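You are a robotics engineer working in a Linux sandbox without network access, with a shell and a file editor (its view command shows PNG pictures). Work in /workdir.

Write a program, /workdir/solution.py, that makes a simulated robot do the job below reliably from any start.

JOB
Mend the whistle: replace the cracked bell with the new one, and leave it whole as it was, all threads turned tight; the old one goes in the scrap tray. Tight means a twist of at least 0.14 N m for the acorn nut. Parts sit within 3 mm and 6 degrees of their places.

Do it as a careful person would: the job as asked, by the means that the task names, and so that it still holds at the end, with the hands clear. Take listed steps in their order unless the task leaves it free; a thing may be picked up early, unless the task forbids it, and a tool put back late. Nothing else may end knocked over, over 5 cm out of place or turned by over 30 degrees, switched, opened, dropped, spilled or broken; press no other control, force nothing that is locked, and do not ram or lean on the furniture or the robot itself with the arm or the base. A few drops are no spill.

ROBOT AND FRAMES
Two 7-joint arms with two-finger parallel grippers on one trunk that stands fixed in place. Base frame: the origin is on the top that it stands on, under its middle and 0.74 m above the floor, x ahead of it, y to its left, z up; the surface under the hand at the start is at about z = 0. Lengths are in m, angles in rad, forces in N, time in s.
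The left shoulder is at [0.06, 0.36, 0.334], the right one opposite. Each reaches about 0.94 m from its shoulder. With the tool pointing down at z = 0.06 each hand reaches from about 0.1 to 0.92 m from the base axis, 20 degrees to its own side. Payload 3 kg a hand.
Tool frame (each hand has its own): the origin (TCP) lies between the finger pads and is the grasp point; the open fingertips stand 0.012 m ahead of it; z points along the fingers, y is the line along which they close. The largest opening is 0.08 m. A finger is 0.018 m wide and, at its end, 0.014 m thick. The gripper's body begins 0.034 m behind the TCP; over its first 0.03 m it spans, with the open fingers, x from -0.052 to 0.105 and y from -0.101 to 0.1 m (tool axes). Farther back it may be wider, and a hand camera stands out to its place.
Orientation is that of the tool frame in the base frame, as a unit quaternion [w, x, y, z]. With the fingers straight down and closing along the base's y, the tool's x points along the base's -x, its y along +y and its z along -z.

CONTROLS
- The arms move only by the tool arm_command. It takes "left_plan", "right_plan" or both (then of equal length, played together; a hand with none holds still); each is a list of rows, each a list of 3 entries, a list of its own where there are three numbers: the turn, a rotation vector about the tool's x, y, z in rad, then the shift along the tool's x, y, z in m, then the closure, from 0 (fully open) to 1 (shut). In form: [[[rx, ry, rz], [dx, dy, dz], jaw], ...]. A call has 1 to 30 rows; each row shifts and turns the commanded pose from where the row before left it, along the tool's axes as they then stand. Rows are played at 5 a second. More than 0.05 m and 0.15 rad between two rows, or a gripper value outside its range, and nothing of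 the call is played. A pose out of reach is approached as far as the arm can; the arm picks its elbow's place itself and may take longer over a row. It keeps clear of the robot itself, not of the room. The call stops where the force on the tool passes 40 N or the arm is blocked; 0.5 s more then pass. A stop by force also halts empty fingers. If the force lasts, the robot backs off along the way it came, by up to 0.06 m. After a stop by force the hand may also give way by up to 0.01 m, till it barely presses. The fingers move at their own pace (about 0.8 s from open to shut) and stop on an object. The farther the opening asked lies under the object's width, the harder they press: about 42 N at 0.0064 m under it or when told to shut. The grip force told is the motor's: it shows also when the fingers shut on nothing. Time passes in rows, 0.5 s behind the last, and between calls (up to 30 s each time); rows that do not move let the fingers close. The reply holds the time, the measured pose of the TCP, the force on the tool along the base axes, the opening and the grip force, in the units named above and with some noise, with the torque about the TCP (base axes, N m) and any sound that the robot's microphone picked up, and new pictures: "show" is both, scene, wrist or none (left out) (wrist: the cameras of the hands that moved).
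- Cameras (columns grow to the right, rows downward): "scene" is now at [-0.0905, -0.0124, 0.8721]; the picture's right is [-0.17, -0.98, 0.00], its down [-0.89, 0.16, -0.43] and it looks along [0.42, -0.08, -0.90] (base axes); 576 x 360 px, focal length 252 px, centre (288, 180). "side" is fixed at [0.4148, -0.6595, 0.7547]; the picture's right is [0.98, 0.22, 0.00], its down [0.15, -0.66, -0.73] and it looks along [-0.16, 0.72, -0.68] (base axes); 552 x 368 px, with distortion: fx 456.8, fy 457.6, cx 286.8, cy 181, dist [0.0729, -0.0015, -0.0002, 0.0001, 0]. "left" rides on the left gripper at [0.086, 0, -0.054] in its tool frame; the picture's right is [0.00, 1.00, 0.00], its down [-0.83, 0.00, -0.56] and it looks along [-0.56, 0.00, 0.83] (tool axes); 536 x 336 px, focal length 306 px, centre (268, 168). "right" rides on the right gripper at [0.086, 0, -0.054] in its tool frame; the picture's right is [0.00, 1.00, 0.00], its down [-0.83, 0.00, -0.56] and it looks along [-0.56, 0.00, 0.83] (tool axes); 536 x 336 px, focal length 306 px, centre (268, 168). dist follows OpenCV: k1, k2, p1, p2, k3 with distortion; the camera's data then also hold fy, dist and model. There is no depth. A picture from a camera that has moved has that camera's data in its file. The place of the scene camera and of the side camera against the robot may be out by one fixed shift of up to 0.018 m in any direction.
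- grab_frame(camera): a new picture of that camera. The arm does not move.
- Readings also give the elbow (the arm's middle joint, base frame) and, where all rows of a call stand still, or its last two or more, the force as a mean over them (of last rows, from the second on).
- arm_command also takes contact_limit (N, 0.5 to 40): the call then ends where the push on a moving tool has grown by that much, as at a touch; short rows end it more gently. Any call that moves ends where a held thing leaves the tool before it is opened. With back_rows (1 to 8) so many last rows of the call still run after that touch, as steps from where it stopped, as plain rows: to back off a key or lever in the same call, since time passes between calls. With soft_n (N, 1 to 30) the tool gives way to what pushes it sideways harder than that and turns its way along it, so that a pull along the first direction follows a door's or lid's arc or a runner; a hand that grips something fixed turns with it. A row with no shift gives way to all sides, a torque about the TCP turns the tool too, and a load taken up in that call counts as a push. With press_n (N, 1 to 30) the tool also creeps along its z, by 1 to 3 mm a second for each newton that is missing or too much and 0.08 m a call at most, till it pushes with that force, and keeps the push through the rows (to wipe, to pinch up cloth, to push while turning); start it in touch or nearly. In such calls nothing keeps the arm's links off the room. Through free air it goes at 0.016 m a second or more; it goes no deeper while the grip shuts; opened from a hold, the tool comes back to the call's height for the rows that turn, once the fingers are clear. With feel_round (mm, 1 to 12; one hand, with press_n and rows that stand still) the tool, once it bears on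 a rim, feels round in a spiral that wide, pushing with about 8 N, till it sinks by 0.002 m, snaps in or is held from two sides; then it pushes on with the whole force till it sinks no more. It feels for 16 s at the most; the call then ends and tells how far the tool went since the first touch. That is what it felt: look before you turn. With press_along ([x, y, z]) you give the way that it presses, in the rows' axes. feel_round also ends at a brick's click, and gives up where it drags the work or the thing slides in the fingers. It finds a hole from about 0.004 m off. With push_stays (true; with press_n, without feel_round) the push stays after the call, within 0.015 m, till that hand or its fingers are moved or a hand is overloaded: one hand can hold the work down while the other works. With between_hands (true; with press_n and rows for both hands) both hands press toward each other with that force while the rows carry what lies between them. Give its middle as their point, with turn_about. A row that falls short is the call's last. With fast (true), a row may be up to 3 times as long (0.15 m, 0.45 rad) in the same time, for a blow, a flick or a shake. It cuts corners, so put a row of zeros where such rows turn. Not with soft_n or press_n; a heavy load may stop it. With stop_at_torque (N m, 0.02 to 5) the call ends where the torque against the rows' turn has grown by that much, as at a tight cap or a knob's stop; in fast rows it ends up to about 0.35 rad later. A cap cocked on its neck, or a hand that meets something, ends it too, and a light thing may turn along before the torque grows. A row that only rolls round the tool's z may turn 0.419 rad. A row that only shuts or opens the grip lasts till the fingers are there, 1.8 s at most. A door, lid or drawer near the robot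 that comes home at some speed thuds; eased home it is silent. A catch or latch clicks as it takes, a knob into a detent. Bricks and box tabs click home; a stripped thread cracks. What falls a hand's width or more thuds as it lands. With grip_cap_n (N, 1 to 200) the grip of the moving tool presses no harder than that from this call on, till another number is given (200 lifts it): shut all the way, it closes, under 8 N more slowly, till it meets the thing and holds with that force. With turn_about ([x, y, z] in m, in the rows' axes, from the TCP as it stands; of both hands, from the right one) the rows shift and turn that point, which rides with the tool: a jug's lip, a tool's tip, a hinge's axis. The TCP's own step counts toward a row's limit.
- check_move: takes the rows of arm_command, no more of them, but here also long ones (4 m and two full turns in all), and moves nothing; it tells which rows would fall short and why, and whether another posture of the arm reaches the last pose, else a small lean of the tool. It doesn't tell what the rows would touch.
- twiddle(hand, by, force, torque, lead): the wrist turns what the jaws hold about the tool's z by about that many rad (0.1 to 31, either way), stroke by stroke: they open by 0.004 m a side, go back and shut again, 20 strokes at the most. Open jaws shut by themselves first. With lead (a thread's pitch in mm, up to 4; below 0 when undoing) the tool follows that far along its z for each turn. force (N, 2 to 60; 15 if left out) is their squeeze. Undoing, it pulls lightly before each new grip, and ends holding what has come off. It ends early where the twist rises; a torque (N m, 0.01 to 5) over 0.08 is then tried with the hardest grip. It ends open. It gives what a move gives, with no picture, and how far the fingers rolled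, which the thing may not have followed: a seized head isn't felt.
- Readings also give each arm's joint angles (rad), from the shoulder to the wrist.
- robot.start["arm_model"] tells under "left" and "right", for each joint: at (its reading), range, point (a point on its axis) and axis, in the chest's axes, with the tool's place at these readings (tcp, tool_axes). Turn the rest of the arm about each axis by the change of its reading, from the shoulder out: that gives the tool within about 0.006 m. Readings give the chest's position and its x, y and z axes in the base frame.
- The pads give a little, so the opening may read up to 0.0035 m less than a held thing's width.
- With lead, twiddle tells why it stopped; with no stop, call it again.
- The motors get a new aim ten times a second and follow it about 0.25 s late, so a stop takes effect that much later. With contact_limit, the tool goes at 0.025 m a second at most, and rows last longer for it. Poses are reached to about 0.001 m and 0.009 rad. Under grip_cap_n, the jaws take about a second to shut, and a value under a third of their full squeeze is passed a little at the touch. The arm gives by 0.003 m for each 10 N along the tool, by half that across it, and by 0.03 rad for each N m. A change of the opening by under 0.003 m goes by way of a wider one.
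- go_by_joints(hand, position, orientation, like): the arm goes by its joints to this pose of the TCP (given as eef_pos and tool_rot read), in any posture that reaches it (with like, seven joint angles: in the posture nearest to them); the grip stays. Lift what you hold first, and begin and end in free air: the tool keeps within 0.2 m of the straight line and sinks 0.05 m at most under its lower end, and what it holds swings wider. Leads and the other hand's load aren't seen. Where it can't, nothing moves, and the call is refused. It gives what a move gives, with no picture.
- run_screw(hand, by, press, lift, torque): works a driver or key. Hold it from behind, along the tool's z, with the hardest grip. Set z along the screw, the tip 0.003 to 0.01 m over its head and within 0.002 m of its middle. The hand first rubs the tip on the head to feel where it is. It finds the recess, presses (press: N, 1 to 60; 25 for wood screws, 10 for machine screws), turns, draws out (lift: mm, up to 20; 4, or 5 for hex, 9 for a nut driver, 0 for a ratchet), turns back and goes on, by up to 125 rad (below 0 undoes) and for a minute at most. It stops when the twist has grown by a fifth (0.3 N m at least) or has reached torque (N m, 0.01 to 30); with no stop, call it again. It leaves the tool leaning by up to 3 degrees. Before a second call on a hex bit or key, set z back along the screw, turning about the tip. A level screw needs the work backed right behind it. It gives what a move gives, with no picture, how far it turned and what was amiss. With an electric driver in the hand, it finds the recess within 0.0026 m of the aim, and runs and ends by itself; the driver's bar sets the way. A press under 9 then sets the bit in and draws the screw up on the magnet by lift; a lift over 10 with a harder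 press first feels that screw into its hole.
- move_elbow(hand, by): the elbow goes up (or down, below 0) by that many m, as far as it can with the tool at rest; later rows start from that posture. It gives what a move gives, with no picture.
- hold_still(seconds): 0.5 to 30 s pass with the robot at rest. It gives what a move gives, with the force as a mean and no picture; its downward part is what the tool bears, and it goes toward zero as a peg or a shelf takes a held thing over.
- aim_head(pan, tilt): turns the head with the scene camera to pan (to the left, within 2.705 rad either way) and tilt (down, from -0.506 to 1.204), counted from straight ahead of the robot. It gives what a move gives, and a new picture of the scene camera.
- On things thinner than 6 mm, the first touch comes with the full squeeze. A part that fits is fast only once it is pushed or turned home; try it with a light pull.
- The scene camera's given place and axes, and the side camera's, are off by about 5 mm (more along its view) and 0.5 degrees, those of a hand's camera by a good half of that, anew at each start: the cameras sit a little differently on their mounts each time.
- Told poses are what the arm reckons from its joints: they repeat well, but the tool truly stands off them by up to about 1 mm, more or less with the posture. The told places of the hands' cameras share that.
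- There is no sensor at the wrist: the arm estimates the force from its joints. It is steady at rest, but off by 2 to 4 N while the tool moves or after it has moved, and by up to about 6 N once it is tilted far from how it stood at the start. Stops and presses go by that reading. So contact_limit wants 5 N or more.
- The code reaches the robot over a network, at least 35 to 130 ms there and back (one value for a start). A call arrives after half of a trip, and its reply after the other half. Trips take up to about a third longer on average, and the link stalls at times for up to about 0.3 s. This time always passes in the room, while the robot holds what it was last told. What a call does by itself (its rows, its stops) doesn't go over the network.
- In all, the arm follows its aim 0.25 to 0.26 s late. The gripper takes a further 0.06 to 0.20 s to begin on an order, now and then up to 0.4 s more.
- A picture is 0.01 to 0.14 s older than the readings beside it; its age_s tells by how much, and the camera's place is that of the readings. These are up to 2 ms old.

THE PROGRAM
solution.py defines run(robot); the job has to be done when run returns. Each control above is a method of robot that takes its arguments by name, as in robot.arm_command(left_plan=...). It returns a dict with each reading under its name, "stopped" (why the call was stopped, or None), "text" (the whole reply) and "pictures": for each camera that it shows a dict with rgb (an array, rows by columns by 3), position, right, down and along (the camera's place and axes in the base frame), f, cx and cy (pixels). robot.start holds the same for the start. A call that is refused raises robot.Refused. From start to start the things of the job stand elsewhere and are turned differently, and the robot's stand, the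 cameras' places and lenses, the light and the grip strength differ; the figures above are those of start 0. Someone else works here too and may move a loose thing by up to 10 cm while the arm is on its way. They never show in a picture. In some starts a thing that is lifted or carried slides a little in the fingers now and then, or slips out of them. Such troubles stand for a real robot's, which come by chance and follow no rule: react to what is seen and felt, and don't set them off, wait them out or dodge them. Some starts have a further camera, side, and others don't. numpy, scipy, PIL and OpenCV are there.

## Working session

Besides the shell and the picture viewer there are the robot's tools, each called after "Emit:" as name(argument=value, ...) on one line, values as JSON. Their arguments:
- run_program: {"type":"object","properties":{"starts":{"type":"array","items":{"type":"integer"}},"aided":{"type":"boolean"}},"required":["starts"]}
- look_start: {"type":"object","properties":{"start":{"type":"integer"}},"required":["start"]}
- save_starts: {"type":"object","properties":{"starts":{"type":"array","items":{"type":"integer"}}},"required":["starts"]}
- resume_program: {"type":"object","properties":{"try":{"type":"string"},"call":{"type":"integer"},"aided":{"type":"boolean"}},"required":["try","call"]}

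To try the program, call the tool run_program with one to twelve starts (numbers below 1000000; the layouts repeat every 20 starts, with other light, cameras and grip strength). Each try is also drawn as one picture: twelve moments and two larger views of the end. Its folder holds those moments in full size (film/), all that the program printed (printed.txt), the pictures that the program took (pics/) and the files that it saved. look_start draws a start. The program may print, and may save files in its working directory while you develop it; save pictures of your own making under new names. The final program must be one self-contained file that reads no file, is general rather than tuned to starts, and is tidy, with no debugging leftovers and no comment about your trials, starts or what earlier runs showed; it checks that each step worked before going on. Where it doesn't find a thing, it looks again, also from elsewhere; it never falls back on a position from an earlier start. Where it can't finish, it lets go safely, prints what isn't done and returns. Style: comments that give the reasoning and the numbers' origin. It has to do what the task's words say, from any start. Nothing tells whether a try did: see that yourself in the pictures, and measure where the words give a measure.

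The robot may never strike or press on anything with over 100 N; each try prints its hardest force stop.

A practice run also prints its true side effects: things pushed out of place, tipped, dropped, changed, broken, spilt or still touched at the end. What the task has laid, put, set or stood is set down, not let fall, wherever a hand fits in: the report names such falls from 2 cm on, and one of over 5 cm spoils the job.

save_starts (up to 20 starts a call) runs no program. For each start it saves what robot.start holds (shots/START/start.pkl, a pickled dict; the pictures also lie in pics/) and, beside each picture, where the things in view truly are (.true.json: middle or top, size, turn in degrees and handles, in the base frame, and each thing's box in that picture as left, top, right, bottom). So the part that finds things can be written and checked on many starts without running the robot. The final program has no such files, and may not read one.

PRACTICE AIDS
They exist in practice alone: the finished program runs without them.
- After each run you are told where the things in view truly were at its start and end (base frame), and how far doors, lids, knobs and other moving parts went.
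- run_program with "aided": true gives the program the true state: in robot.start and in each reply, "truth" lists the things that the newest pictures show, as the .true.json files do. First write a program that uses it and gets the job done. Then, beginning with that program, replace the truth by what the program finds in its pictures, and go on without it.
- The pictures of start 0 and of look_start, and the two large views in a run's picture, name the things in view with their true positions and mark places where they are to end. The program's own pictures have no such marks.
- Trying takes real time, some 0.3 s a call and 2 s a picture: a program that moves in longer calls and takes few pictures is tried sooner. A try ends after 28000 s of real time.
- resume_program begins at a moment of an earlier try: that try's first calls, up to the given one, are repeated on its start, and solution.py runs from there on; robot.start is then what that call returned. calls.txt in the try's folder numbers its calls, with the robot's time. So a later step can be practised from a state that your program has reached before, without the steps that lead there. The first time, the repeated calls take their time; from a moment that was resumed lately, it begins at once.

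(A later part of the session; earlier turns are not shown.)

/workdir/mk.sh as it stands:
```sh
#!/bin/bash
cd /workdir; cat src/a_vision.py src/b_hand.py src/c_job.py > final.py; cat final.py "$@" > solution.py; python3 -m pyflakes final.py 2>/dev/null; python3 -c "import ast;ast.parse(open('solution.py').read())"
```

Emit:
run_program(starts=[1020,1021,1022,1023,1024,1025,1026,1027,1028,1029,1030,1031], aided=false)

```text
start 1020: the program ran to its end; ended at 1130 s after 767 calls; force stops 0; side effects: none; picture: runs/080_start1020/film.png
truly, at the start (base frame, m): new bell middle [0.321, 0.167, 0.036], turned 61.0 degrees; lock collar middle [0.36, 0.02, 0.147], turned -90.0 degrees; acorn nut middle [0.36, 0.02, 0.167], turned -90.0 degrees; cracked bell middle [0.36, 0.02, 0.116], turned -90.0 degrees; scrap tray top [0.35, -0.13, 0.013], turned 90.0 degrees; leaflet middle [0.584, -0.082, 0.133], turned -88.0 degrees; scrap tray middle [0.35, -0.13, 0.023], turned -90.0 degrees
truly, at the end (base frame, m): new bell middle [0.36, 0.021, 0.116], turned 35.0 degrees; lock collar middle [0.361, 0.021, 0.147], turned -48.0 degrees; acorn nut middle [0.361, 0.021, 0.167], turned -69.0 degrees; cracked bell middle [0.349, -0.127, 0.04], turned -66.0 degrees; scrap tray top [0.35, -0.13, 0.013], turned 90.0 degrees
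Trouble: the new bell slipped out of the fingers.
Trouble: the new bell is not where it was.
The whistle is mended.

start 1021: the program ran to its end; ended at 819 s after 642 calls; force stops 0; side effects: none; picture: runs/080_start1021/film.png
truly, at the start (base frame, m): new bell middle [0.323, 0.314, 0.036], turned 28.0 degrees; lock collar middle [0.36, 0.12, 0.147], turned -90.0 degrees; acorn nut middle [0.36, 0.12, 0.167], turned -90.0 degrees; cracked bell middle [0.36, 0.12, 0.116], turned -90.0 degrees; scrap tray top [0.35, -0.03, 0.013], turned 90.0 degrees; leaflet middle [0.587, 0.097, 0.133], turned -94.0 degrees; scrap tray middle [0.35, -0.03, 0.023], turned -90.0 degrees; whistle body middle [0.36, 0.119, 0.085], turned -90.0 degrees; whistle board middle [0.35, 0.12, 0.005], turned -90.0 degrees
truly, at the end (base frame, m): new bell middle [0.36, 0.12, 0.116], turned 3.0 degrees; lock collar middle [0.36, 0.12, 0.147], turned 175.0 degrees; acorn nut middle [0.36, 0.119, 0.167], turned 19.0 degrees; cracked bell middle [0.351, -0.032, 0.04], turned -66.0 degrees; scrap tray top [0.35, -0.03, 0.013], turned 90.0 degrees
The whistle is mended.

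start 1022: the program ran to its end; ended at 888 s after 653 calls; force stops 0; side effects: none; picture: runs/080_start1022/film.png
truly, at the start (base frame, m): new bell middle [0.376, 0.206, 0.036], turned -106.0 degrees; lock collar middle [0.31, 0.07, 0.147], turned -90.0 degrees; acorn nut middle [0.31, 0.07, 0.167], turned -90.0 degrees; cracked bell middle [0.31, 0.07, 0.116], turned -90.0 degrees; scrap tray top [0.3, -0.08, 0.013], turned 90.0 degrees; leaflet middle [0.547, 0.078, 0.133], turned -82.0 degrees
truly, at the end (base frame, m): new bell middle [0.31, 0.07, 0.116], turned -131.0 degrees; lock collar middle [0.31, 0.07, 0.147], turned -162.0 degrees; acorn nut middle [0.31, 0.069, 0.167], turned 21.0 degrees; cracked bell middle [0.298, -0.082, 0.04], turned -67.0 degrees; scrap tray top [0.3, -0.08, 0.013], turned 90.0 degrees
The whistle is mended.

start 1023: the program ran to its end; ended at 893 s after 672 calls; force stops 0; side effects: none; picture: runs/080_start1023/film.png
truly, at the start (base frame, m): new bell middle [0.184, 0.168, 0.036], turned 73.0 degrees; lock collar middle [0.26, 0.07, 0.147], turned -90.0 degrees; acorn nut middle [0.26, 0.07, 0.167], turned -90.0 degrees; cracked bell middle [0.26, 0.07, 0.116], turned -90.0 degrees; scrap tray top [0.25, -0.08, 0.013], turned 90.0 degrees; leaflet middle [0.477, 0.027, 0.133], turned -93.0 degrees; whistle body middle [0.26, 0.069, 0.085], turned -90.0 degrees; scrap tray middle [0.25, -0.08, 0.023], turned -90.0 degrees
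truly, at the end (base frame, m): new bell middle [0.259, 0.071, 0.116], turned 59.0 degrees; lock collar middle [0.259, 0.071, 0.147], turned -91.0 degrees; acorn nut middle [0.259, 0.07, 0.167], turned 2.0 degrees; cracked bell middle [0.249, -0.078, 0.04], turned -65.0 degrees; scrap tray top [0.25, -0.079, 0.013], turned 90.0 degrees
The whistle is mended.

start 1024: the program ran to its end; ended at 835 s after 637 calls; force stops 0; side effects: none; picture: runs/080_start1024/film.png
truly, at the start (base frame, m): new bell middle [0.369, 0.185, 0.036], turned -175.0 degrees; lock collar middle [0.36, 0.02, 0.147], turned -90.0 degrees; acorn nut middle [0.36, 0.02, 0.167], turned -90.0 degrees; cracked bell middle [0.36, 0.02, 0.116], turned -90.0 degrees; scrap tray top [0.35, -0.13, 0.013], turned 90.0 degrees; leaflet middle [0.58, 0.047, 0.133], turned -94.0 degrees; whistle body middle [0.36, 0.019, 0.085], turned -90.0 degrees
truly, at the end (base frame, m): new bell middle [0.36, 0.02, 0.116], turned 159.0 degrees; lock collar middle [0.36, 0.02, 0.147], turned 0.0 degrees; acorn nut middle [0.359, 0.02, 0.167], turned 20.0 degrees; cracked bell middle [0.348, -0.131, 0.04], turned -67.0 degrees; scrap tray top [0.35, -0.13, 0.013], turned 90.0 degrees
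The whistle is mended.

start 1025: the program ran to its end; ended at 840 s after 663 calls; force stops 0; side effects: none; picture: runs/080_start1025/film.png
truly, at the start (base frame, m): new bell middle [0.349, 0.24, 0.036], turned 144.0 degrees; lock collar middle [0.36, 0.02, 0.147], turned -90.0 degrees; acorn nut middle [0.36, 0.02, 0.167], turned -90.0 degrees; cracked bell middle [0.36, 0.02, 0.116], turned -90.0 degrees; scrap tray top [0.35, -0.13, 0.013], turned 90.0 degrees; leaflet middle [0.585, 0.053, 0.133], turned -95.0 degrees; scrap tray middle [0.35, -0.13, 0.023], turned -90.0 degrees
truly, at the end (base frame, m): new bell middle [0.359, 0.02, 0.116], turned 118.0 degrees; lock collar middle [0.359, 0.02, 0.147], turned -106.0 degrees; acorn nut middle [0.359, 0.019, 0.167], turned 19.0 degrees; cracked bell middle [0.349, -0.132, 0.04], turned -67.0 degrees; scrap tray top [0.35, -0.13, 0.013], turned 90.0 degrees
The whistle is mended.

start 1026: the program ran to its end; ended at 880 s after 690 calls; force stops 0; side effects: none; picture: runs/080_start1026/film.png
truly, at the start (base frame, m): new bell middle [0.369, 0.118, 0.036], turned 115.0 degrees; lock collar middle [0.36, -0.08, 0.147], turned -90.0 degrees; acorn nut middle [0.36, -0.08, 0.167], turned -90.0 degrees; cracked bell middle [0.36, -0.08, 0.116], turned -90.0 degrees; scrap tray top [0.35, -0.23, 0.013], turned 90.0 degrees; leaflet middle [0.573, -0.206, 0.133], turned -87.0 degrees; scrap tray middle [0.35, -0.23, 0.023], turned -90.0 degrees; whistle body middle [0.36, -0.081, 0.085], turned -90.0 degrees; whistle board middle [0.35, -0.08, 0.005], turned -90.0 degrees
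truly, at the end (base frame, m): new bell middle [0.359, -0.078, 0.116], turned 88.0 degrees; lock collar middle [0.359, -0.078, 0.147], turned 177.0 degrees; acorn nut middle [0.358, -0.079, 0.167], turned 28.0 degrees; cracked bell middle [0.347, -0.228, 0.04], turned -65.0 degrees; scrap tray top [0.351, -0.229, 0.013], turned 90.0 degrees; leaflet middle [0.573, -0.206, 0.133], turned -87.0 degrees; scrap tray middle [0.351, -0.229, 0.023], turned -90.0 degrees
The whistle is mended.

start 1027: the program ran to its end; ended at 821 s after 625 calls; force stops 0; side effects: none; picture: runs/080_start1027/film.png
truly, at the start (base frame, m): new bell middle [0.312, 0.233, 0.036], turned -141.0 degrees; lock collar middle [0.26, 0.07, 0.147], turned -90.0 degrees; acorn nut middle [0.26, 0.07, 0.167], turned -90.0 degrees; cracked bell middle [0.26, 0.07, 0.116], turned -90.0 degrees; scrap tray top [0.25, -0.08, 0.013], turned 90.0 degrees; leaflet middle [0.465, -0.009, 0.133], turned -90.0 degrees; scrap tray middle [0.25, -0.08, 0.023], turned -90.0 degrees; whistle body middle [0.26, 0.069, 0.085], turned -90.0 degrees
truly, at the end (base frame, m): new bell middle [0.259, 0.071, 0.116], turned -165.0 degrees; lock collar middle [0.26, 0.07, 0.147], turned 108.0 degrees; acorn nut middle [0.26, 0.07, 0.167], turned 17.0 degrees; cracked bell middle [0.25, -0.079, 0.04], turned -67.0 degrees
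The whistle is mended.

start 1028: the program ran to its end; ended at 959 s after 690 calls; force stops 0; side effects: none; picture: runs/080_start1028/film.png
truly, at the start (base frame, m): new bell middle [0.273, 0.135, 0.036], turned 79.0 degrees; lock collar middle [0.21, -0.03, 0.147], turned -90.0 degrees; acorn nut middle [0.21, -0.03, 0.167], turned -90.0 degrees; cracked bell middle [0.21, -0.03, 0.116], turned -90.0 degrees; scrap tray top [0.2, -0.18, 0.013], turned 90.0 degrees; leaflet middle [0.445, 0.035, 0.133], turned -99.0 degrees
truly, at the end (base frame, m): new bell middle [0.205, -0.031, 0.116], turned 48.0 degrees; lock collar middle [0.205, -0.031, 0.147], turned -88.0 degrees; acorn nut middle [0.205, -0.031, 0.167], turned 4.0 degrees; cracked bell middle [0.2, -0.181, 0.04], turned -114.0 degrees; scrap tray top [0.2, -0.18, 0.013], turned 90.0 degrees
The whistle is mended.

start 1029: the program ran to its end; ended at 948 s after 719 calls; force stops 0; side effects: none; picture: runs/080_start1029/film.png
truly, at the start (base frame, m): new bell middle [0.217, -0.017, 0.036], turned -102.0 degrees; lock collar middle [0.31, -0.08, 0.147], turned -90.0 degrees; acorn nut middle [0.31, -0.08, 0.167], turned -90.0 degrees; cracked bell middle [0.31, -0.08, 0.116], turned -90.0 degrees; scrap tray top [0.3, -0.23, 0.013], turned 90.0 degrees; leaflet middle [0.532, -0.015, 0.133], turned -90.0 degrees; scrap tray middle [0.3, -0.23, 0.023], turned -90.0 degrees
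truly, at the end (base frame, m): new bell middle [0.309, -0.081, 0.116], turned -129.0 degrees; lock collar middle [0.309, -0.08, 0.147], turned -93.0 degrees; acorn nut middle [0.309, -0.08, 0.167], turned 3.0 degrees; cracked bell middle [0.299, -0.229, 0.04], turned -112.0 degrees; scrap tray top [0.3, -0.23, 0.013], turned 90.0 degrees; scrap tray middle [0.3, -0.23, 0.023], turned -90.0 degrees
The whistle is mended.

start 1030: the program ran to its end; ended at 909 s after 679 calls; force stops 0; side effects: none; picture: runs/080_start1030/film.png
truly, at the start (base frame, m): new bell middle [0.211, 0.24, 0.036], turned 125.0 degrees; lock collar middle [0.26, 0.07, 0.147], turned -90.0 degrees; acorn nut middle [0.26, 0.07, 0.167], turned -90.0 degrees; cracked bell middle [0.26, 0.07, 0.116], turned -90.0 degrees; scrap tray top [0.25, -0.08, 0.013], turned 90.0 degrees; leaflet middle [0.511, 0.142, 0.133], turned -91.0 degrees
truly, at the end (base frame, m): new bell middle [0.258, 0.07, 0.116], turned 110.0 degrees; lock collar middle [0.258, 0.07, 0.147], turned -94.0 degrees; acorn nut middle [0.258, 0.07, 0.167], turned 48.0 degrees; cracked bell middle [0.249, -0.079, 0.04], turned -67.0 degrees; scrap tray top [0.25, -0.08, 0.013], turned 90.0 degrees
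Trouble: the acorn nut is not where it was.
The whistle is mended.

start 1031: the program ran to its end; ended at 1023 s after 732 calls; force stops 0; side effects: none; picture: runs/080_start1031/film.png
truly, at the start (base frame, m): new bell middle [0.281, 0.283, 0.036], turned -159.0 degrees; lock collar middle [0.36, 0.12, 0.147], turned -90.0 degrees; acorn nut middle [0.36, 0.12, 0.167], turned -90.0 degrees; cracked bell middle [0.36, 0.12, 0.116], turned -90.0 degrees; scrap tray top [0.35, -0.03, 0.013], turned 90.0 degrees; leaflet middle [0.593, 0.022, 0.133], turned -93.0 degrees; scrap tray middle [0.35, -0.03, 0.023], turned -90.0 degrees; whistle body middle [0.36, 0.119, 0.085], turned -90.0 degrees; whistle board middle [0.35, 0.12, 0.005], turned -90.0 degrees
truly, at the end (base frame, m): new bell middle [0.36, 0.121, 0.116], turned 176.0 degrees; lock collar middle [0.36, 0.121, 0.147], turned -162.0 degrees; acorn nut middle [0.36, 0.121, 0.167], turned 23.0 degrees; cracked bell middle [0.348, -0.03, 0.04], turned -67.0 degrees; scrap tray top [0.35, -0.029, 0.013], turned 90.0 degrees
Trouble: the lock collar slipped out of the fingers.
The whistle is mended.
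```

```bash
cd /workdir; ./mk.sh dev/probe.py
```

```text
(no output)
```

Emit:
run_program(starts=[1028,248,268,240,241,242,243,244,245,246,247,249], aided=true)

```text
start 1028: the program ran to its end; ended at 1027 s after 711 calls; force stops 0; side effects: none; picture: runs/081_start1028/film.png
truly, at the start (base frame, m): new bell middle [0.273, 0.135, 0.036], turned 79.0 degrees; lock collar middle [0.21, -0.03, 0.147], turned -90.0 degrees; acorn nut middle [0.21, -0.03, 0.167], turned -90.0 degrees; cracked bell middle [0.21, -0.03, 0.116], turned -90.0 degrees; scrap tray top [0.2, -0.18, 0.013], turned 90.0 degrees; leaflet middle [0.445, 0.035, 0.133], turned -99.0 degrees
truly, at the end (base frame, m): new bell middle [0.207, -0.03, 0.116], turned 51.0 degrees; lock collar middle [0.207, -0.03, 0.147], turned -96.0 degrees; acorn nut middle [0.207, -0.03, 0.167], turned 34.0 degrees; cracked bell middle [0.2, -0.178, 0.04], turned -112.0 degrees; scrap tray top [0.2, -0.18, 0.013], turned 90.0 degrees
Trouble: the acorn nut is not where it was.
The whistle is mended.

start 248: the program ran to its end; ended at 917 s after 674 calls; force stops 0; side effects: none; picture: runs/081_start248/film.png
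truly, at the start (base frame, m): new bell middle [0.273, 0.135, 0.036], turned 79.0 degrees; lock collar middle [0.21, -0.03, 0.147], turned -90.0 degrees; acorn nut middle [0.21, -0.03, 0.167], turned -90.0 degrees; cracked bell middle [0.21, -0.03, 0.116], turned -90.0 degrees; scrap tray top [0.2, -0.18, 0.013], turned 90.0 degrees; leaflet middle [0.445, 0.035, 0.133], turned -99.0 degrees
truly, at the end (base frame, m): new bell middle [0.21, -0.03, 0.116], turned 54.0 degrees; lock collar middle [0.21, -0.03, 0.147], turned -82.0 degrees; acorn nut middle [0.21, -0.031, 0.167], turned 14.0 degrees; cracked bell middle [0.201, -0.174, 0.04], turned -113.0 degrees; scrap tray top [0.2, -0.18, 0.013], turned 90.0 degrees
The whistle is mended.

start 268: the program ran to its end; ended at 956 s after 693 calls; force stops 0; side effects: none; picture: runs/081_start268/film.png
truly, at the start (base frame, m): new bell middle [0.273, 0.135, 0.036], turned 79.0 degrees; lock collar middle [0.21, -0.03, 0.147], turned -90.0 degrees; acorn nut middle [0.21, -0.03, 0.167], turned -90.0 degrees; cracked bell middle [0.21, -0.03, 0.116], turned -90.0 degrees; scrap tray top [0.2, -0.18, 0.013], turned 90.0 degrees; leaflet middle [0.445, 0.035, 0.133], turned -99.0 degrees; whistle body middle [0.21, -0.031, 0.085], turned -90.0 degrees; whistle board middle [0.2, -0.03, 0.005], turned -90.0 degrees
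truly, at the end (base frame, m): new bell middle [0.209, -0.03, 0.116], turned 53.0 degrees; lock collar middle [0.209, -0.031, 0.147], turned -83.0 degrees; acorn nut middle [0.209, -0.031, 0.167], turned 5.0 degrees; cracked bell middle [0.198, -0.178, 0.04], turned -114.0 degrees; scrap tray top [0.2, -0.18, 0.013], turned 90.0 degrees
The whistle is mended.

start 240: the program ran to its end; ended at 855 s after 632 calls; force stops 0; side effects: none; picture: runs/081_start240/film.png
truly, at the start (base frame, m): new bell middle [0.321, 0.167, 0.036], turned 61.0 degrees; lock collar middle [0.36, 0.02, 0.147], turned -90.0 degrees; acorn nut middle [0.36, 0.02, 0.167], turned -90.0 degrees; cracked bell middle [0.36, 0.02, 0.116], turned -90.0 degrees; scrap tray top [0.35, -0.13, 0.013], turned 90.0 degrees; leaflet middle [0.584, -0.082, 0.133], turned -88.0 degrees; whistle body middle [0.36, 0.019, 0.085], turned -90.0 degrees
truly, at the end (base frame, m): new bell middle [0.36, 0.02, 0.116], turned 36.0 degrees; lock collar middle [0.359, 0.02, 0.147], turned -83.0 degrees; acorn nut middle [0.36, 0.02, 0.167], turned -9.0 degrees; cracked bell middle [0.35, -0.129, 0.04], turned -60.0 degrees; scrap tray top [0.35, -0.13, 0.013], turned 90.0 degrees
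The whistle is mended.

start 241: the program ran to its end; ended at 949 s after 699 calls; force stops 0; side effects: none; picture: runs/081_start241/film.png
truly, at the start (base frame, m): new bell middle [0.323, 0.314, 0.036], turned 28.0 degrees; lock collar middle [0.36, 0.12, 0.147], turned -90.0 degrees; acorn nut middle [0.36, 0.12, 0.167], turned -90.0 degrees; cracked bell middle [0.36, 0.12, 0.116], turned -90.0 degrees; scrap tray top [0.35, -0.03, 0.013], turned 90.0 degrees; leaflet middle [0.587, 0.097, 0.133], turned -94.0 degrees; whistle body middle [0.36, 0.119, 0.085], turned -90.0 degrees; scrap tray middle [0.35, -0.03, 0.023], turned -90.0 degrees; whistle board middle [0.35, 0.12, 0.005], turned -90.0 degrees
truly, at the end (base frame, m): new bell middle [0.36, 0.121, 0.116], turned 4.0 degrees; lock collar middle [0.36, 0.121, 0.147], turned -44.0 degrees; acorn nut middle [0.36, 0.121, 0.167], turned -45.0 degrees; cracked bell middle [0.351, -0.032, 0.04], turned -67.0 degrees; scrap tray top [0.35, -0.03, 0.013], turned 90.0 degrees
Trouble: the acorn nut did not come down on its place.
Trouble: the acorn nut did not come down on its place.
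The whistle is mended.

start 242: the program ran to its end; ended at 873 s after 660 calls; force stops 0; side effects: none; picture: runs/081_start242/film.png
truly, at the start (base frame, m): new bell middle [0.376, 0.206, 0.036], turned -106.0 degrees; lock collar middle [0.31, 0.07, 0.147], turned -90.0 degrees; acorn nut middle [0.31, 0.07, 0.167], turned -90.0 degrees; cracked bell middle [0.31, 0.07, 0.116], turned -90.0 degrees; scrap tray top [0.3, -0.08, 0.013], turned 90.0 degrees; leaflet middle [0.547, 0.078, 0.133], turned -82.0 degrees; scrap tray middle [0.3, -0.08, 0.023], turned -90.0 degrees; whistle body middle [0.31, 0.069, 0.085], turned -90.0 degrees; whistle board middle [0.3, 0.07, 0.005], turned -90.0 degrees
truly, at the end (base frame, m): new bell middle [0.31, 0.07, 0.116], turned -131.0 degrees; lock collar middle [0.31, 0.07, 0.147], turned -160.0 degrees; acorn nut middle [0.31, 0.07, 0.167], turned 22.0 degrees; cracked bell middle [0.3, -0.078, 0.04], turned -67.0 degrees; scrap tray top [0.3, -0.08, 0.013], turned 90.0 degrees
The whistle is mended.

start 243: the program ran to its end; ended at 902 s after 660 calls; force stops 0; side effects: none; picture: runs/081_start243/film.png
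truly, at the start (base frame, m): new bell middle [0.184, 0.168, 0.036], turned 73.0 degrees; lock collar middle [0.26, 0.07, 0.147], turned -90.0 degrees; acorn nut middle [0.26, 0.07, 0.167], turned -90.0 degrees; cracked bell middle [0.26, 0.07, 0.116], turned -90.0 degrees; scrap tray top [0.25, -0.08, 0.013], turned 90.0 degrees; leaflet middle [0.477, 0.027, 0.133], turned -93.0 degrees
truly, at the end (base frame, m): new bell middle [0.26, 0.07, 0.116], turned 60.0 degrees; lock collar middle [0.26, 0.07, 0.147], turned -76.0 degrees; acorn nut middle [0.26, 0.07, 0.167], turned -5.0 degrees; cracked bell middle [0.251, -0.079, 0.04], turned -64.0 degrees; scrap tray top [0.25, -0.08, 0.013], turned 90.0 degrees
The whistle is mended.

start 244: the program ran to its end; ended at 852 s after 667 calls; force stops 0; side effects: none; picture: runs/081_start244/film.png
truly, at the start (base frame, m): new bell middle [0.369, 0.185, 0.036], turned -175.0 degrees; lock collar middle [0.36, 0.02, 0.147], turned -90.0 degrees; acorn nut middle [0.36, 0.02, 0.167], turned -90.0 degrees; cracked bell middle [0.36, 0.02, 0.116], turned -90.0 degrees; scrap tray top [0.35, -0.13, 0.013], turned 90.0 degrees; leaflet middle [0.58, 0.047, 0.133], turned -94.0 degrees; scrap tray middle [0.35, -0.13, 0.023], turned -90.0 degrees; whistle body middle [0.36, 0.019, 0.085], turned -90.0 degrees
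truly, at the end (base frame, m): new bell middle [0.358, 0.02, 0.116], turned 157.0 degrees; lock collar middle [0.358, 0.02, 0.147], turned 172.0 degrees; acorn nut middle [0.358, 0.02, 0.167], turned 21.0 degrees; cracked bell middle [0.351, -0.129, 0.04], turned -67.0 degrees; scrap tray top [0.35, -0.13, 0.013], turned 90.0 degrees
The whistle is mended.

start 245: the program ran to its end; ended at 868 s after 662 calls; force stops 0; side effects: none; picture: runs/081_start245/film.png
truly, at the start (base frame, m): new bell middle [0.349, 0.24, 0.036], turned 144.0 degrees; lock collar middle [0.36, 0.02, 0.147], turned -90.0 degrees; acorn nut middle [0.36, 0.02, 0.167], turned -90.0 degrees; cracked bell middle [0.36, 0.02, 0.116], turned -90.0 degrees; scrap tray top [0.35, -0.13, 0.013], turned 90.0 degrees; leaflet middle [0.585, 0.053, 0.133], turned -95.0 degrees
truly, at the end (base frame, m): new bell middle [0.359, 0.022, 0.116], turned 119.0 degrees; lock collar middle [0.359, 0.022, 0.147], turned -105.0 degrees; acorn nut middle [0.359, 0.021, 0.167], turned 24.0 degrees; cracked bell middle [0.351, -0.131, 0.04], turned -66.0 degrees; scrap tray top [0.35, -0.13, 0.013], turned 90.0 degrees
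The whistle is mended.

start 246: the program ran to its end; ended at 799 s after 600 calls; force stops 0; side effects: none; picture: runs/081_start246/film.png
truly, at the start (base frame, m): new bell middle [0.369, 0.118, 0.036], turned 115.0 degrees; lock collar middle [0.36, -0.08, 0.147], turned -90.0 degrees; acorn nut middle [0.36, -0.08, 0.167], turned -90.0 degrees; cracked bell middle [0.36, -0.08, 0.116], turned -90.0 degrees; scrap tray top [0.35, -0.23, 0.013], turned 90.0 degrees; leaflet middle [0.573, -0.206, 0.133], turned -87.0 degrees; whistle body middle [0.36, -0.081, 0.085], turned -90.0 degrees; whistle board middle [0.35, -0.08, 0.005], turned -90.0 degrees
truly, at the end (base frame, m): new bell middle [0.36, -0.079, 0.116], turned 90.0 degrees; lock collar middle [0.36, -0.079, 0.147], turned 175.0 degrees; acorn nut middle [0.36, -0.08, 0.167], turned 5.0 degrees; cracked bell middle [0.347, -0.228, 0.04], turned -67.0 degrees; scrap tray top [0.35, -0.23, 0.013], turned 90.0 degrees; leaflet middle [0.573, -0.206, 0.133], turned -87.0 degrees; scrap tray middle [0.35, -0.23, 0.023], turned -90.0 degrees
The whistle is mended.

start 247: the program ran to its end; ended at 877 s after 662 calls; force stops 0; side effects: none; picture: runs/081_start247/film.png
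truly, at the start (base frame, m): new bell middle [0.312, 0.233, 0.036], turned -141.0 degrees; lock collar middle [0.26, 0.07, 0.147], turned -90.0 degrees; acorn nut middle [0.26, 0.07, 0.167], turned -90.0 degrees; cracked bell middle [0.26, 0.07, 0.116], turned -90.0 degrees; scrap tray top [0.25, -0.08, 0.013], turned 90.0 degrees; leaflet middle [0.465, -0.009, 0.133], turned -90.0 degrees; whistle body middle [0.26, 0.069, 0.085], turned -90.0 degrees; scrap tray middle [0.25, -0.08, 0.023], turned -90.0 degrees
truly, at the end (base frame, m): new bell middle [0.26, 0.07, 0.116], turned -166.0 degrees; lock collar middle [0.259, 0.07, 0.147], turned 106.0 degrees; acorn nut middle [0.26, 0.07, 0.167], turned 27.0 degrees; cracked bell middle [0.251, -0.08, 0.04], turned -66.0 degrees; scrap tray top [0.25, -0.08, 0.013], turned 90.0 degrees
The whistle is mended.

start 249: the program ran to its end; ended at 941 s after 708 calls; force stops 0; side effects: none; picture: runs/081_start249/film.png
truly, at the start (base frame, m): new bell middle [0.217, -0.017, 0.036], turned -102.0 degrees; lock collar middle [0.31, -0.08, 0.147], turned -90.0 degrees; acorn nut middle [0.31, -0.08, 0.167], turned -90.0 degrees; cracked bell middle [0.31, -0.08, 0.116], turned -90.0 degrees; scrap tray top [0.3, -0.23, 0.013], turned 90.0 degrees; leaflet middle [0.532, -0.015, 0.133], turned -90.0 degrees; scrap tray middle [0.3, -0.23, 0.023], turned -90.0 degrees; whistle body middle [0.31, -0.081, 0.085], turned -90.0 degrees
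truly, at the end (base frame, m): new bell middle [0.309, -0.081, 0.116], turned -131.0 degrees; lock collar middle [0.309, -0.08, 0.147], turned -104.0 degrees; acorn nut middle [0.309, -0.081, 0.167], turned 24.0 degrees; cracked bell middle [0.302, -0.229, 0.04], turned -70.0 degrees; scrap tray top [0.3, -0.23, 0.013], turned 90.0 degrees; scrap tray middle [0.3, -0.23, 0.023], turned -90.0 degrees
Trouble: the cracked bell slipped out of the fingers.
The whistle is mended.
```

```bash
cd /workdir; ./mk.sh; cmp solution.py good_078.py && echo restored; python3 dev/sum.py 081 | cut -c1-200; grep " rise \|tighten\|unscrew\|thread_on\|short" runs/081_start1028/dbg.txt
```

```text
restored
081_start1028 grip 38.6 left short 0 | -0.20 138.0 0.0 ; -0.20 130.0 -1.0 ; -0.47 129.0 -2.0 ; -0.52 128.0 -2.0 ; -0.17 127.0 -3.0 [-2.2 -0.9]
     423   ! go travel right [139.7  61.2  67.9] to [139.7  61.1 246. ] [-0.909, -0.349, 2.419, 2.581, 0.658, 0.367, 0.913] t: 422.8
     652   ! pick_loose the acorn nut is not where it was
     652   ! put_on the acorn nut is not where it was
081_start240 grip 32.0  short 0 | 0.05 89.0 6.0 ; 0.14 89.0 6.0 ; -0.03 77.0 6.0 ; 0.03 77.0 5.0 ; 0.05 76.0 5.0 [0.2 0.2]
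081_start241 grip 32.1 left short 0 | -0.14 57.0 -1.0 ; -0.35 57.0 -1.0 ; -0.24 50.0 -1.0 ; -0.16 47.0 -1.0 ; 0.05 46.0 -1.0 [ 0.1 -0.3]
     339   ! set_down the acorn nut did not come down on its place
     339   ! put_away the acorn nut did not come down on its place
     360   ! set_down the acorn nut did not come down on its place
081_start242 grip 43.6  short 0 | -0.53 127.0 0.0 ; -0.41 114.0 0.0 ; -0.55 113.0 0.0 ; -0.60 112.0 0.0 ; -0.41 112.0 0.0 [0.  0.1]
081_start243 grip 26.5  short 0 | -0.18 92.0 3.0 ; -0.13 84.0 3.0 ; -0.32 83.0 3.0 ; -0.17 82.0 3.0 ; -0.28 82.0 3.0 [0.2 0.4]
081_start244 grip 43.3  short 0 | -0.42 121.0 -3.0 ; -0.42 120.0 -3.0 ; -0.60 119.0 -3.0 ; -0.44 116.0 -3.0 ; -0.42 114.0 -3.0 [-2.  -0.7]
081_start245 grip 36.3  short 0 | -0.00 123.0 0.0 ; -0.07 116.0 0.0 ; -0.07 115.0 0.0 ; -0.01 114.0 0.0 ; -0.00 114.0 0.0 [0.  0.2]
081_start246 grip 33.1  short 0 | -0.27 126.0 0.0 ; -0.39 125.0 0.0 ; -0.33 116.0 0.0 ; -0.49 114.0 0.0 ; -0.48 95.0 0.0 [ 0.  -0.1]
081_start247 grip 36.5  short 0 | -0.05 127.0 0.0 ; -0.00 120.0 0.0 ; -0.04 119.0 0.0 ; 0.03 118.0 0.0 ; 0.08 117.0 0.0 [-0.1  0.2]
081_start248 grip 39.4 left short 0 | -0.43 113.0 -1.0 ; -0.42 109.0 -1.0 ; -0.44 107.0 -1.0 ; -0.42 106.0 -1.0 ; -0.43 106.0 -2.0 [-0.3 -0. ]
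081_start249 grip 44.0 left short 0 | -0.05 124.0 -1.0 ; -0.02 118.0 -1.0 ; -0.01 117.0 -1.0 ; -0.05 117.0 -3.0 ; -0.12 117.0 -3.0 [-1.1 -0.9]
     464   ! go pick_from_stem left [310.1 -79.3 203.5] to [309.6 -79.8 213. ] [-0.637, -0.71, 1.634, 2.293, 0.876, 1.011, 0.452] t: 46
     464   ! pick_from_stem the cracked bell slipped out of the fingers
     464   ! put_away the cracked bell slipped out of the fingers
081_start268 grip 25.6 left short 0 | -0.39 102.0 -2.0 ; -0.22 99.0 -2.0 ; -0.41 98.0 -2.0 ; -0.42 98.0 -2.0 ; -0.48 98.0 -3.0 [-0.8 -0.4]
108 unscrew right
113   rise 0.02 rel 0.0 body 0.0 [ 0.2 -0.1]
128   rise 0.71 rel 172.0 body 0.0 [0.1 0.1]
142   rise 1.32 rel -17.0 body 0.0 [0.1 0.1]
157   rise 1.84 rel 156.0 body 0.0 [0.  0.2]
172   rise 2.56 rel -32.0 body 0.0 [0.2 0.2]
188   rise 3.07 rel 140.0 body 0.0 [0.1 0.3]
204   rise 3.73 rel -48.0 body 0.0 [0.  0.2]
218   rise 4.30 rel 123.0 body 0.0 [-0.2  0.2]
232   rise 4.95 rel -65.0 body 0.0 [0.1 0.2]
246   rise 5.52 rel 107.0 body 0.0 [0.3 0.6]
260   rise 6.05 rel -82.0 body 1.0 [0.4 0.2]
297   rise 6.78 rel 90.0 body 1.0 [ 0.7 -0.4]
332   rise 7.22 rel -98.0 body 1.0 [0.2 0.9]
567 thread_on new bell right
617 thread_on lock collar right
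723 thread_on acorn nut right
746 tighten right
756   rise 6.40 rel -83.0 body 1.0 [-1.  -0.1]
768   rise 5.88 rel 105.0 body 1.0 [-1.3  0.1]
780   rise 5.35 rel -67.0 body 1.0 [-0.9  0.4]
792   rise 4.71 rel 121.0 body 1.0 [-0.7  0.3]
803   rise 4.17 rel -51.0 body 1.0 [-0.7  0.3]
814   rise 3.53 rel 137.0 body 1.0 [-0.6  0.2]
826   rise 2.80 rel -34.0 body 1.0 [-0.5  0.2]
839   rise 2.33 rel 155.0 body 0.0 [-0.8  0.6]
851   rise 1.63 rel -18.0 body 0.0 [-0.6  0.1]
864   rise 0.99 rel 170.0 body 0.0 [-0.5  0.1]
874   rise 0.54 rel -1.0 body 0.0 [-0.7  0.4]
878   rise 0.62 rel -1.0 body 0.0 [0.3 0.3]
888   rise 0.49 rel -46.0 body 0.0 [0.  0.2]
898   rise 0.34 rel -92.0 body 0.0 [-0.   0.7]
909   rise 0.12 rel -138.0 body 0.0 [0.1 0. ]
919   rise -0.34 rel 176.0 body 0.0 [-0.2  0.1]
928   rise -0.09 rel 142.0 body 0.0 [0.2 0.4]
938   rise -0.36 rel 139.0 body 0.0 [-0.   0.3]
948   rise -0.40 rel 138.0 body 0.0 [-0.1 -0.2]
957   rise -0.20 rel 138.0 body 0.0 [-0.1  0.2]
968   rise -0.20 rel 130.0 body -1.0 [-0.9 -0.5]
980   rise -0.47 rel 129.0 body -2.0 [-1.3 -0.8]
991   rise -0.52 rel 128.0 body -2.0 [-1.3 -0.7]
1003   rise -0.17 rel 127.0 body -3.0 [-2.2 -0.9]
```

```bash
cd /workdir; awk '$1>=305 && $1<=470' runs/081_start241/dbg.txt | cut -c1-190 | grep -v "sightings\|crown"; echo ======; tail -32 runs/081_start246/dbg.txt | cut -c1-170; grep -il "crack'" runs/08*/dbg.txt; grep -h "heard" runs/081*/dbg.txt | cut -c1-170
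```

```text
305   rise 7.15 rel -103.0 body 0.0 [0.4 0.4]
305 take acorn nut right
307    fit #36 see_resting_load acorn nut q 0.83 [359.9 121.2 174.4] err [-0.1  0.2  0.4] tilt 0/0
307   hold [-0.1  0.3 12.8] 0.0206 32.0
307 comes_free right
311   -> False [-0.2, -0.4, -1.8]
312 comes_free right
314   -> False [-0.5, -0.8, -4.2]
316 comes_free right
320   -> True [-0.2, -0.1, -4.0]
321 set_down right
321   plan set_down cost 0.4 [408.8 271.1  22.1] yaw 23 lean 0 0.00 0
334    fit #37 see_load acorn nut q 0.76 [408.5 271.2  52.7] err [-0.5  0.2  0.7] tilt 0/0
334    fit #37 see_load acorn nut q 0.83 [408.5 271.2  52.4] err [-0.5  0.2  0.4] tilt 0/0
334    fit #37 see_load acorn nut q 0.73 [407.6 270.8  52.9] err [-1.4 -0.2  0.9] tilt 5/0
336    stop [409.1 271.   32.6] stopped in row 3 (right hand): the force on the tool changed [] F [-0.7, -1.8, -0.2]
338    stop [409.  271.   32.6] stopped in row 3 (right hand): the force on the tool changed [] F [-0.8, -1.7, -0.3]
339    stop [409.1 270.9  32.6] stopped in row 3 (right hand): the force on the tool changed [] F [-1.3, -0.9, -0.2]
339   ! set_down the acorn nut did not come down on its place
339   ! put_away the acorn nut did not come down on its place
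339 recover right
344 set_down right
344   plan set_down cost 0.5 [408.7 301.1  22.1] yaw 23 lean 0 0.00 0
355    fit #38 see_load acorn nut q 0.28 [409.  300.9  53.5] err [ 0.   0.9 10.5] tilt 0/0
355    fit #38 see_load acorn nut q 0.64 [408.8 300.9  52.9] err [-0.2  0.9  9.9] tilt 1/0
355    fit #38 see_load acorn nut q 0.42 [403.5 298.9  42. ] err [-5.5 -1.1 -1. ] tilt 32/0
357    stop [408.8 300.8  32.9] stopped in row 4 (right hand): the force on the tool changed [] F [-0.6, -0.9, -0.5]
359    stop [408.8 300.9  32.9] stopped in row 3 (right hand): the force on the tool changed [] F [-1.3, -1.4, -1.3]
360    stop [408.8 300.9  32.9] stopped in row 3 (right hand): the force on the tool changed [] F [-1.5, -1.8, -1.0]
360   ! set_down the acorn nut did not come down on its place
360 recover right
372 set_down right
372   plan set_down cost 0.5 [424.1 226.2  22.4] yaw 23 lean 2 0.00 0
388    fit #39 see_load acorn nut q 0.62 [421.5 225.9  53.5] err [ 0.5  0.9 10.5] tilt 0/2
388    fit #39 see_load acorn nut q 0.72 [421.3 225.8  43.3] err [0.3 0.8 0.3] tilt 1/2
388    fit #39 see_load acorn nut q 0.33 [416.5 224.   42.4] err [-4.5 -1.  -0.6] tilt 30/2
391    stop [422.5 226.   32.7] stopped in row 8 (right hand): the force on the tool changed [] F [0.6, -1.6, 0.5]
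391 let_go right
392 has_followed acorn nut right
393    fit #40 has_followed acorn nut q 0.88 [421.7 225.8  24.7] err [-0.3  0.8  0.7] tilt 0/0
393   -> False [0.1, -0.9, 0.5]
397    fit #41 set_down acorn nut q 0.89 [422.2 225.9  24. ] err [0.2 0.9 0. ] tilt 0/0
397 put_away lock collar right
397 pick_from_stem lock collar right
397 check_stem lock collar right
405    fit #42 see_whistle whistle body q 0.82 [359.9 120.4  84.2] err [-0.1  0.4 -0.8] tilt 0/0
405    fit #42 see_on_stem lock collar q 0.90 [359.9 121.4 148.2] err [-0.1  0.4  0.2] tilt 0/0
411 take lock collar right
413    fit #43 see_resting_load lock collar q 0.51 [359.3 121.5 148.2] err [-0.7  0.5  0.2] tilt 0/0
413   hold [ 0.4  0.4 12.4] 0.0234 20.3
413 comes_free right
418   -> True [-0.3, -1.9, -3.0]
419 set_down right
419   plan set_down cost 0.6 [409.  331.2  22. ] yaw 23 lean -0 0.00 0
433    fit #44 see_load lock collar q 0.49 [408.3 332.3  44.5] err [-0.7  1.3  0.5] tilt 0/0
433    fit #44 see_load lock collar q 0.63 [408.4 332.1  44.3] err [-0.6  1.1  0.3] tilt 1/0
433    fit #44 see_load lock collar q 0.61 [408.4 332.1  44.3] err [-0.6  1.1  0.3] tilt 1/0
436    stop [408.9 332.1  22.1] stopped in row 9 (right hand): the force on the tool changed [] F [-0.9, 0.5, 0.1]
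436 let_go right
437 has_followed lock collar right
438    fit #45 has_followed lock collar q 0.68 [409.6 332.8  13.4] err [-0.4  0.8 -0.6] tilt 1/0
438   -> False [-0.4, 0.9, -0.4]
442    fit #46 set_down lock collar q 0.78 [409.8 332.9  13.5] err [-0.2  0.9 -0.5] tilt 0/0
442 put_away cracked bell right
442 pick_from_stem cracked bell right
442 check_stem cracked bell right
449    fit #47 see_whistle whistle body q 0.82 [359.9 120.4  84.2] err [-0.1  0.4 -0.8] tilt 0/0
449    fit #47 see_on_stem bell q 0.83 [359.9 121.6 116.3] err [-0.1  0.6  0.3] tilt 0/0
457 take cracked bell right
460    fit #48 see_resting_load bell q 0.71 [359.9 121.5 116.3] err [-0.1  0.5  0.3] tilt 0/0
460   hold [ 0.3  0.4 42.7] 0.0419 18.8
460 comes_free right
465   -> True [0.2, -0.7, -4.7]
468 set_down right
468   plan set_down cost 0.0 [349.2 -28.7  55.7] yaw 23 lean -0 0.00 0
======
704   rise 0.08 rel -156.0 body 0.0 [0.  0.1]
706 wind_back right
710    fit #82 see_whistle whistle body q 0.87 [360.  -80.4  84.2] err [-0.   0.6 -0.8] tilt 0/0
712   rise -0.13 rel 157.0 body 0.0 [-0.1 -0. ]
717 wind_back right
721    fit #83 see_whistle whistle body q 0.88 [360.1 -80.4  84.2] err [ 0.1  0.6 -0.8] tilt 0/0
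722   rise -0.22 rel 131.0 body 0.0 [ 0.  -0.1]
724 wind_back right
728    fit #84 see_whistle whistle body q 0.88 [360.  -80.5  84.2] err [ 0.   0.5 -0.8] tilt 0/0
730   rise -0.26 rel 128.0 body 0.0 [-0.  -0.2]
733 wind_back right
737    fit #85 see_whistle whistle body q 0.87 [360.  -80.4  84.2] err [-0.   0.6 -0.8] tilt 0/0
738   rise -0.27 rel 126.0 body 0.0 [-0.1 -0.1]
741 wind_back right
744    fit #86 see_whistle whistle body q 0.86 [359.9 -80.3  84.2] err [-0.1  0.7 -0.8] tilt 0/0
747   rise -0.39 rel 125.0 body 0.0 [-0.1  0. ]
752 wind_back right
756    fit #87 see_whistle whistle body q 0.87 [360.1 -80.3  84.2] err [ 0.1  0.7 -0.8] tilt 0/0
757   rise -0.33 rel 116.0 body 0.0 [ 0. -0.]
761 wind_back right
765    fit #88 see_whistle whistle body q 0.85 [360.  -80.5  84.2] err [ 0.   0.5 -0.8] tilt 0/0
767   rise -0.49 rel 114.0 body 0.0 [-0.  -0.1]
772 wind_back right
775    fit #89 see_whistle whistle body q 0.88 [360.1 -80.5  84.2] err [ 0.1  0.5 -0.8] tilt 0/0
777   rise -0.48 rel 95.0 body 0.0 [ 0.  -0.1]
778 look_over right
778 check_stem acorn nut right
784    fit #90 see_whistle whistle body q 0.90 [360.1 -80.4  84.2] err [ 0.1  0.6 -0.8] tilt 0/0
784    fit #90 see_on_stem acorn nut q 0.91 [360.1 -79.7 167.3] err [0.1 0.3 0.3] tilt 0/0
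788    fit #91 see_frame scrap tray q 0.74 [ 349.5 -226.7   37. ] err [-0.5  3.3 14. ] tilt 0/0
788    fit #91 look_over cracked bell q 0.89 [ 346.8 -228.    40. ] err [-0.2  0.  -0. ] tilt 0/0
788 finish right
```

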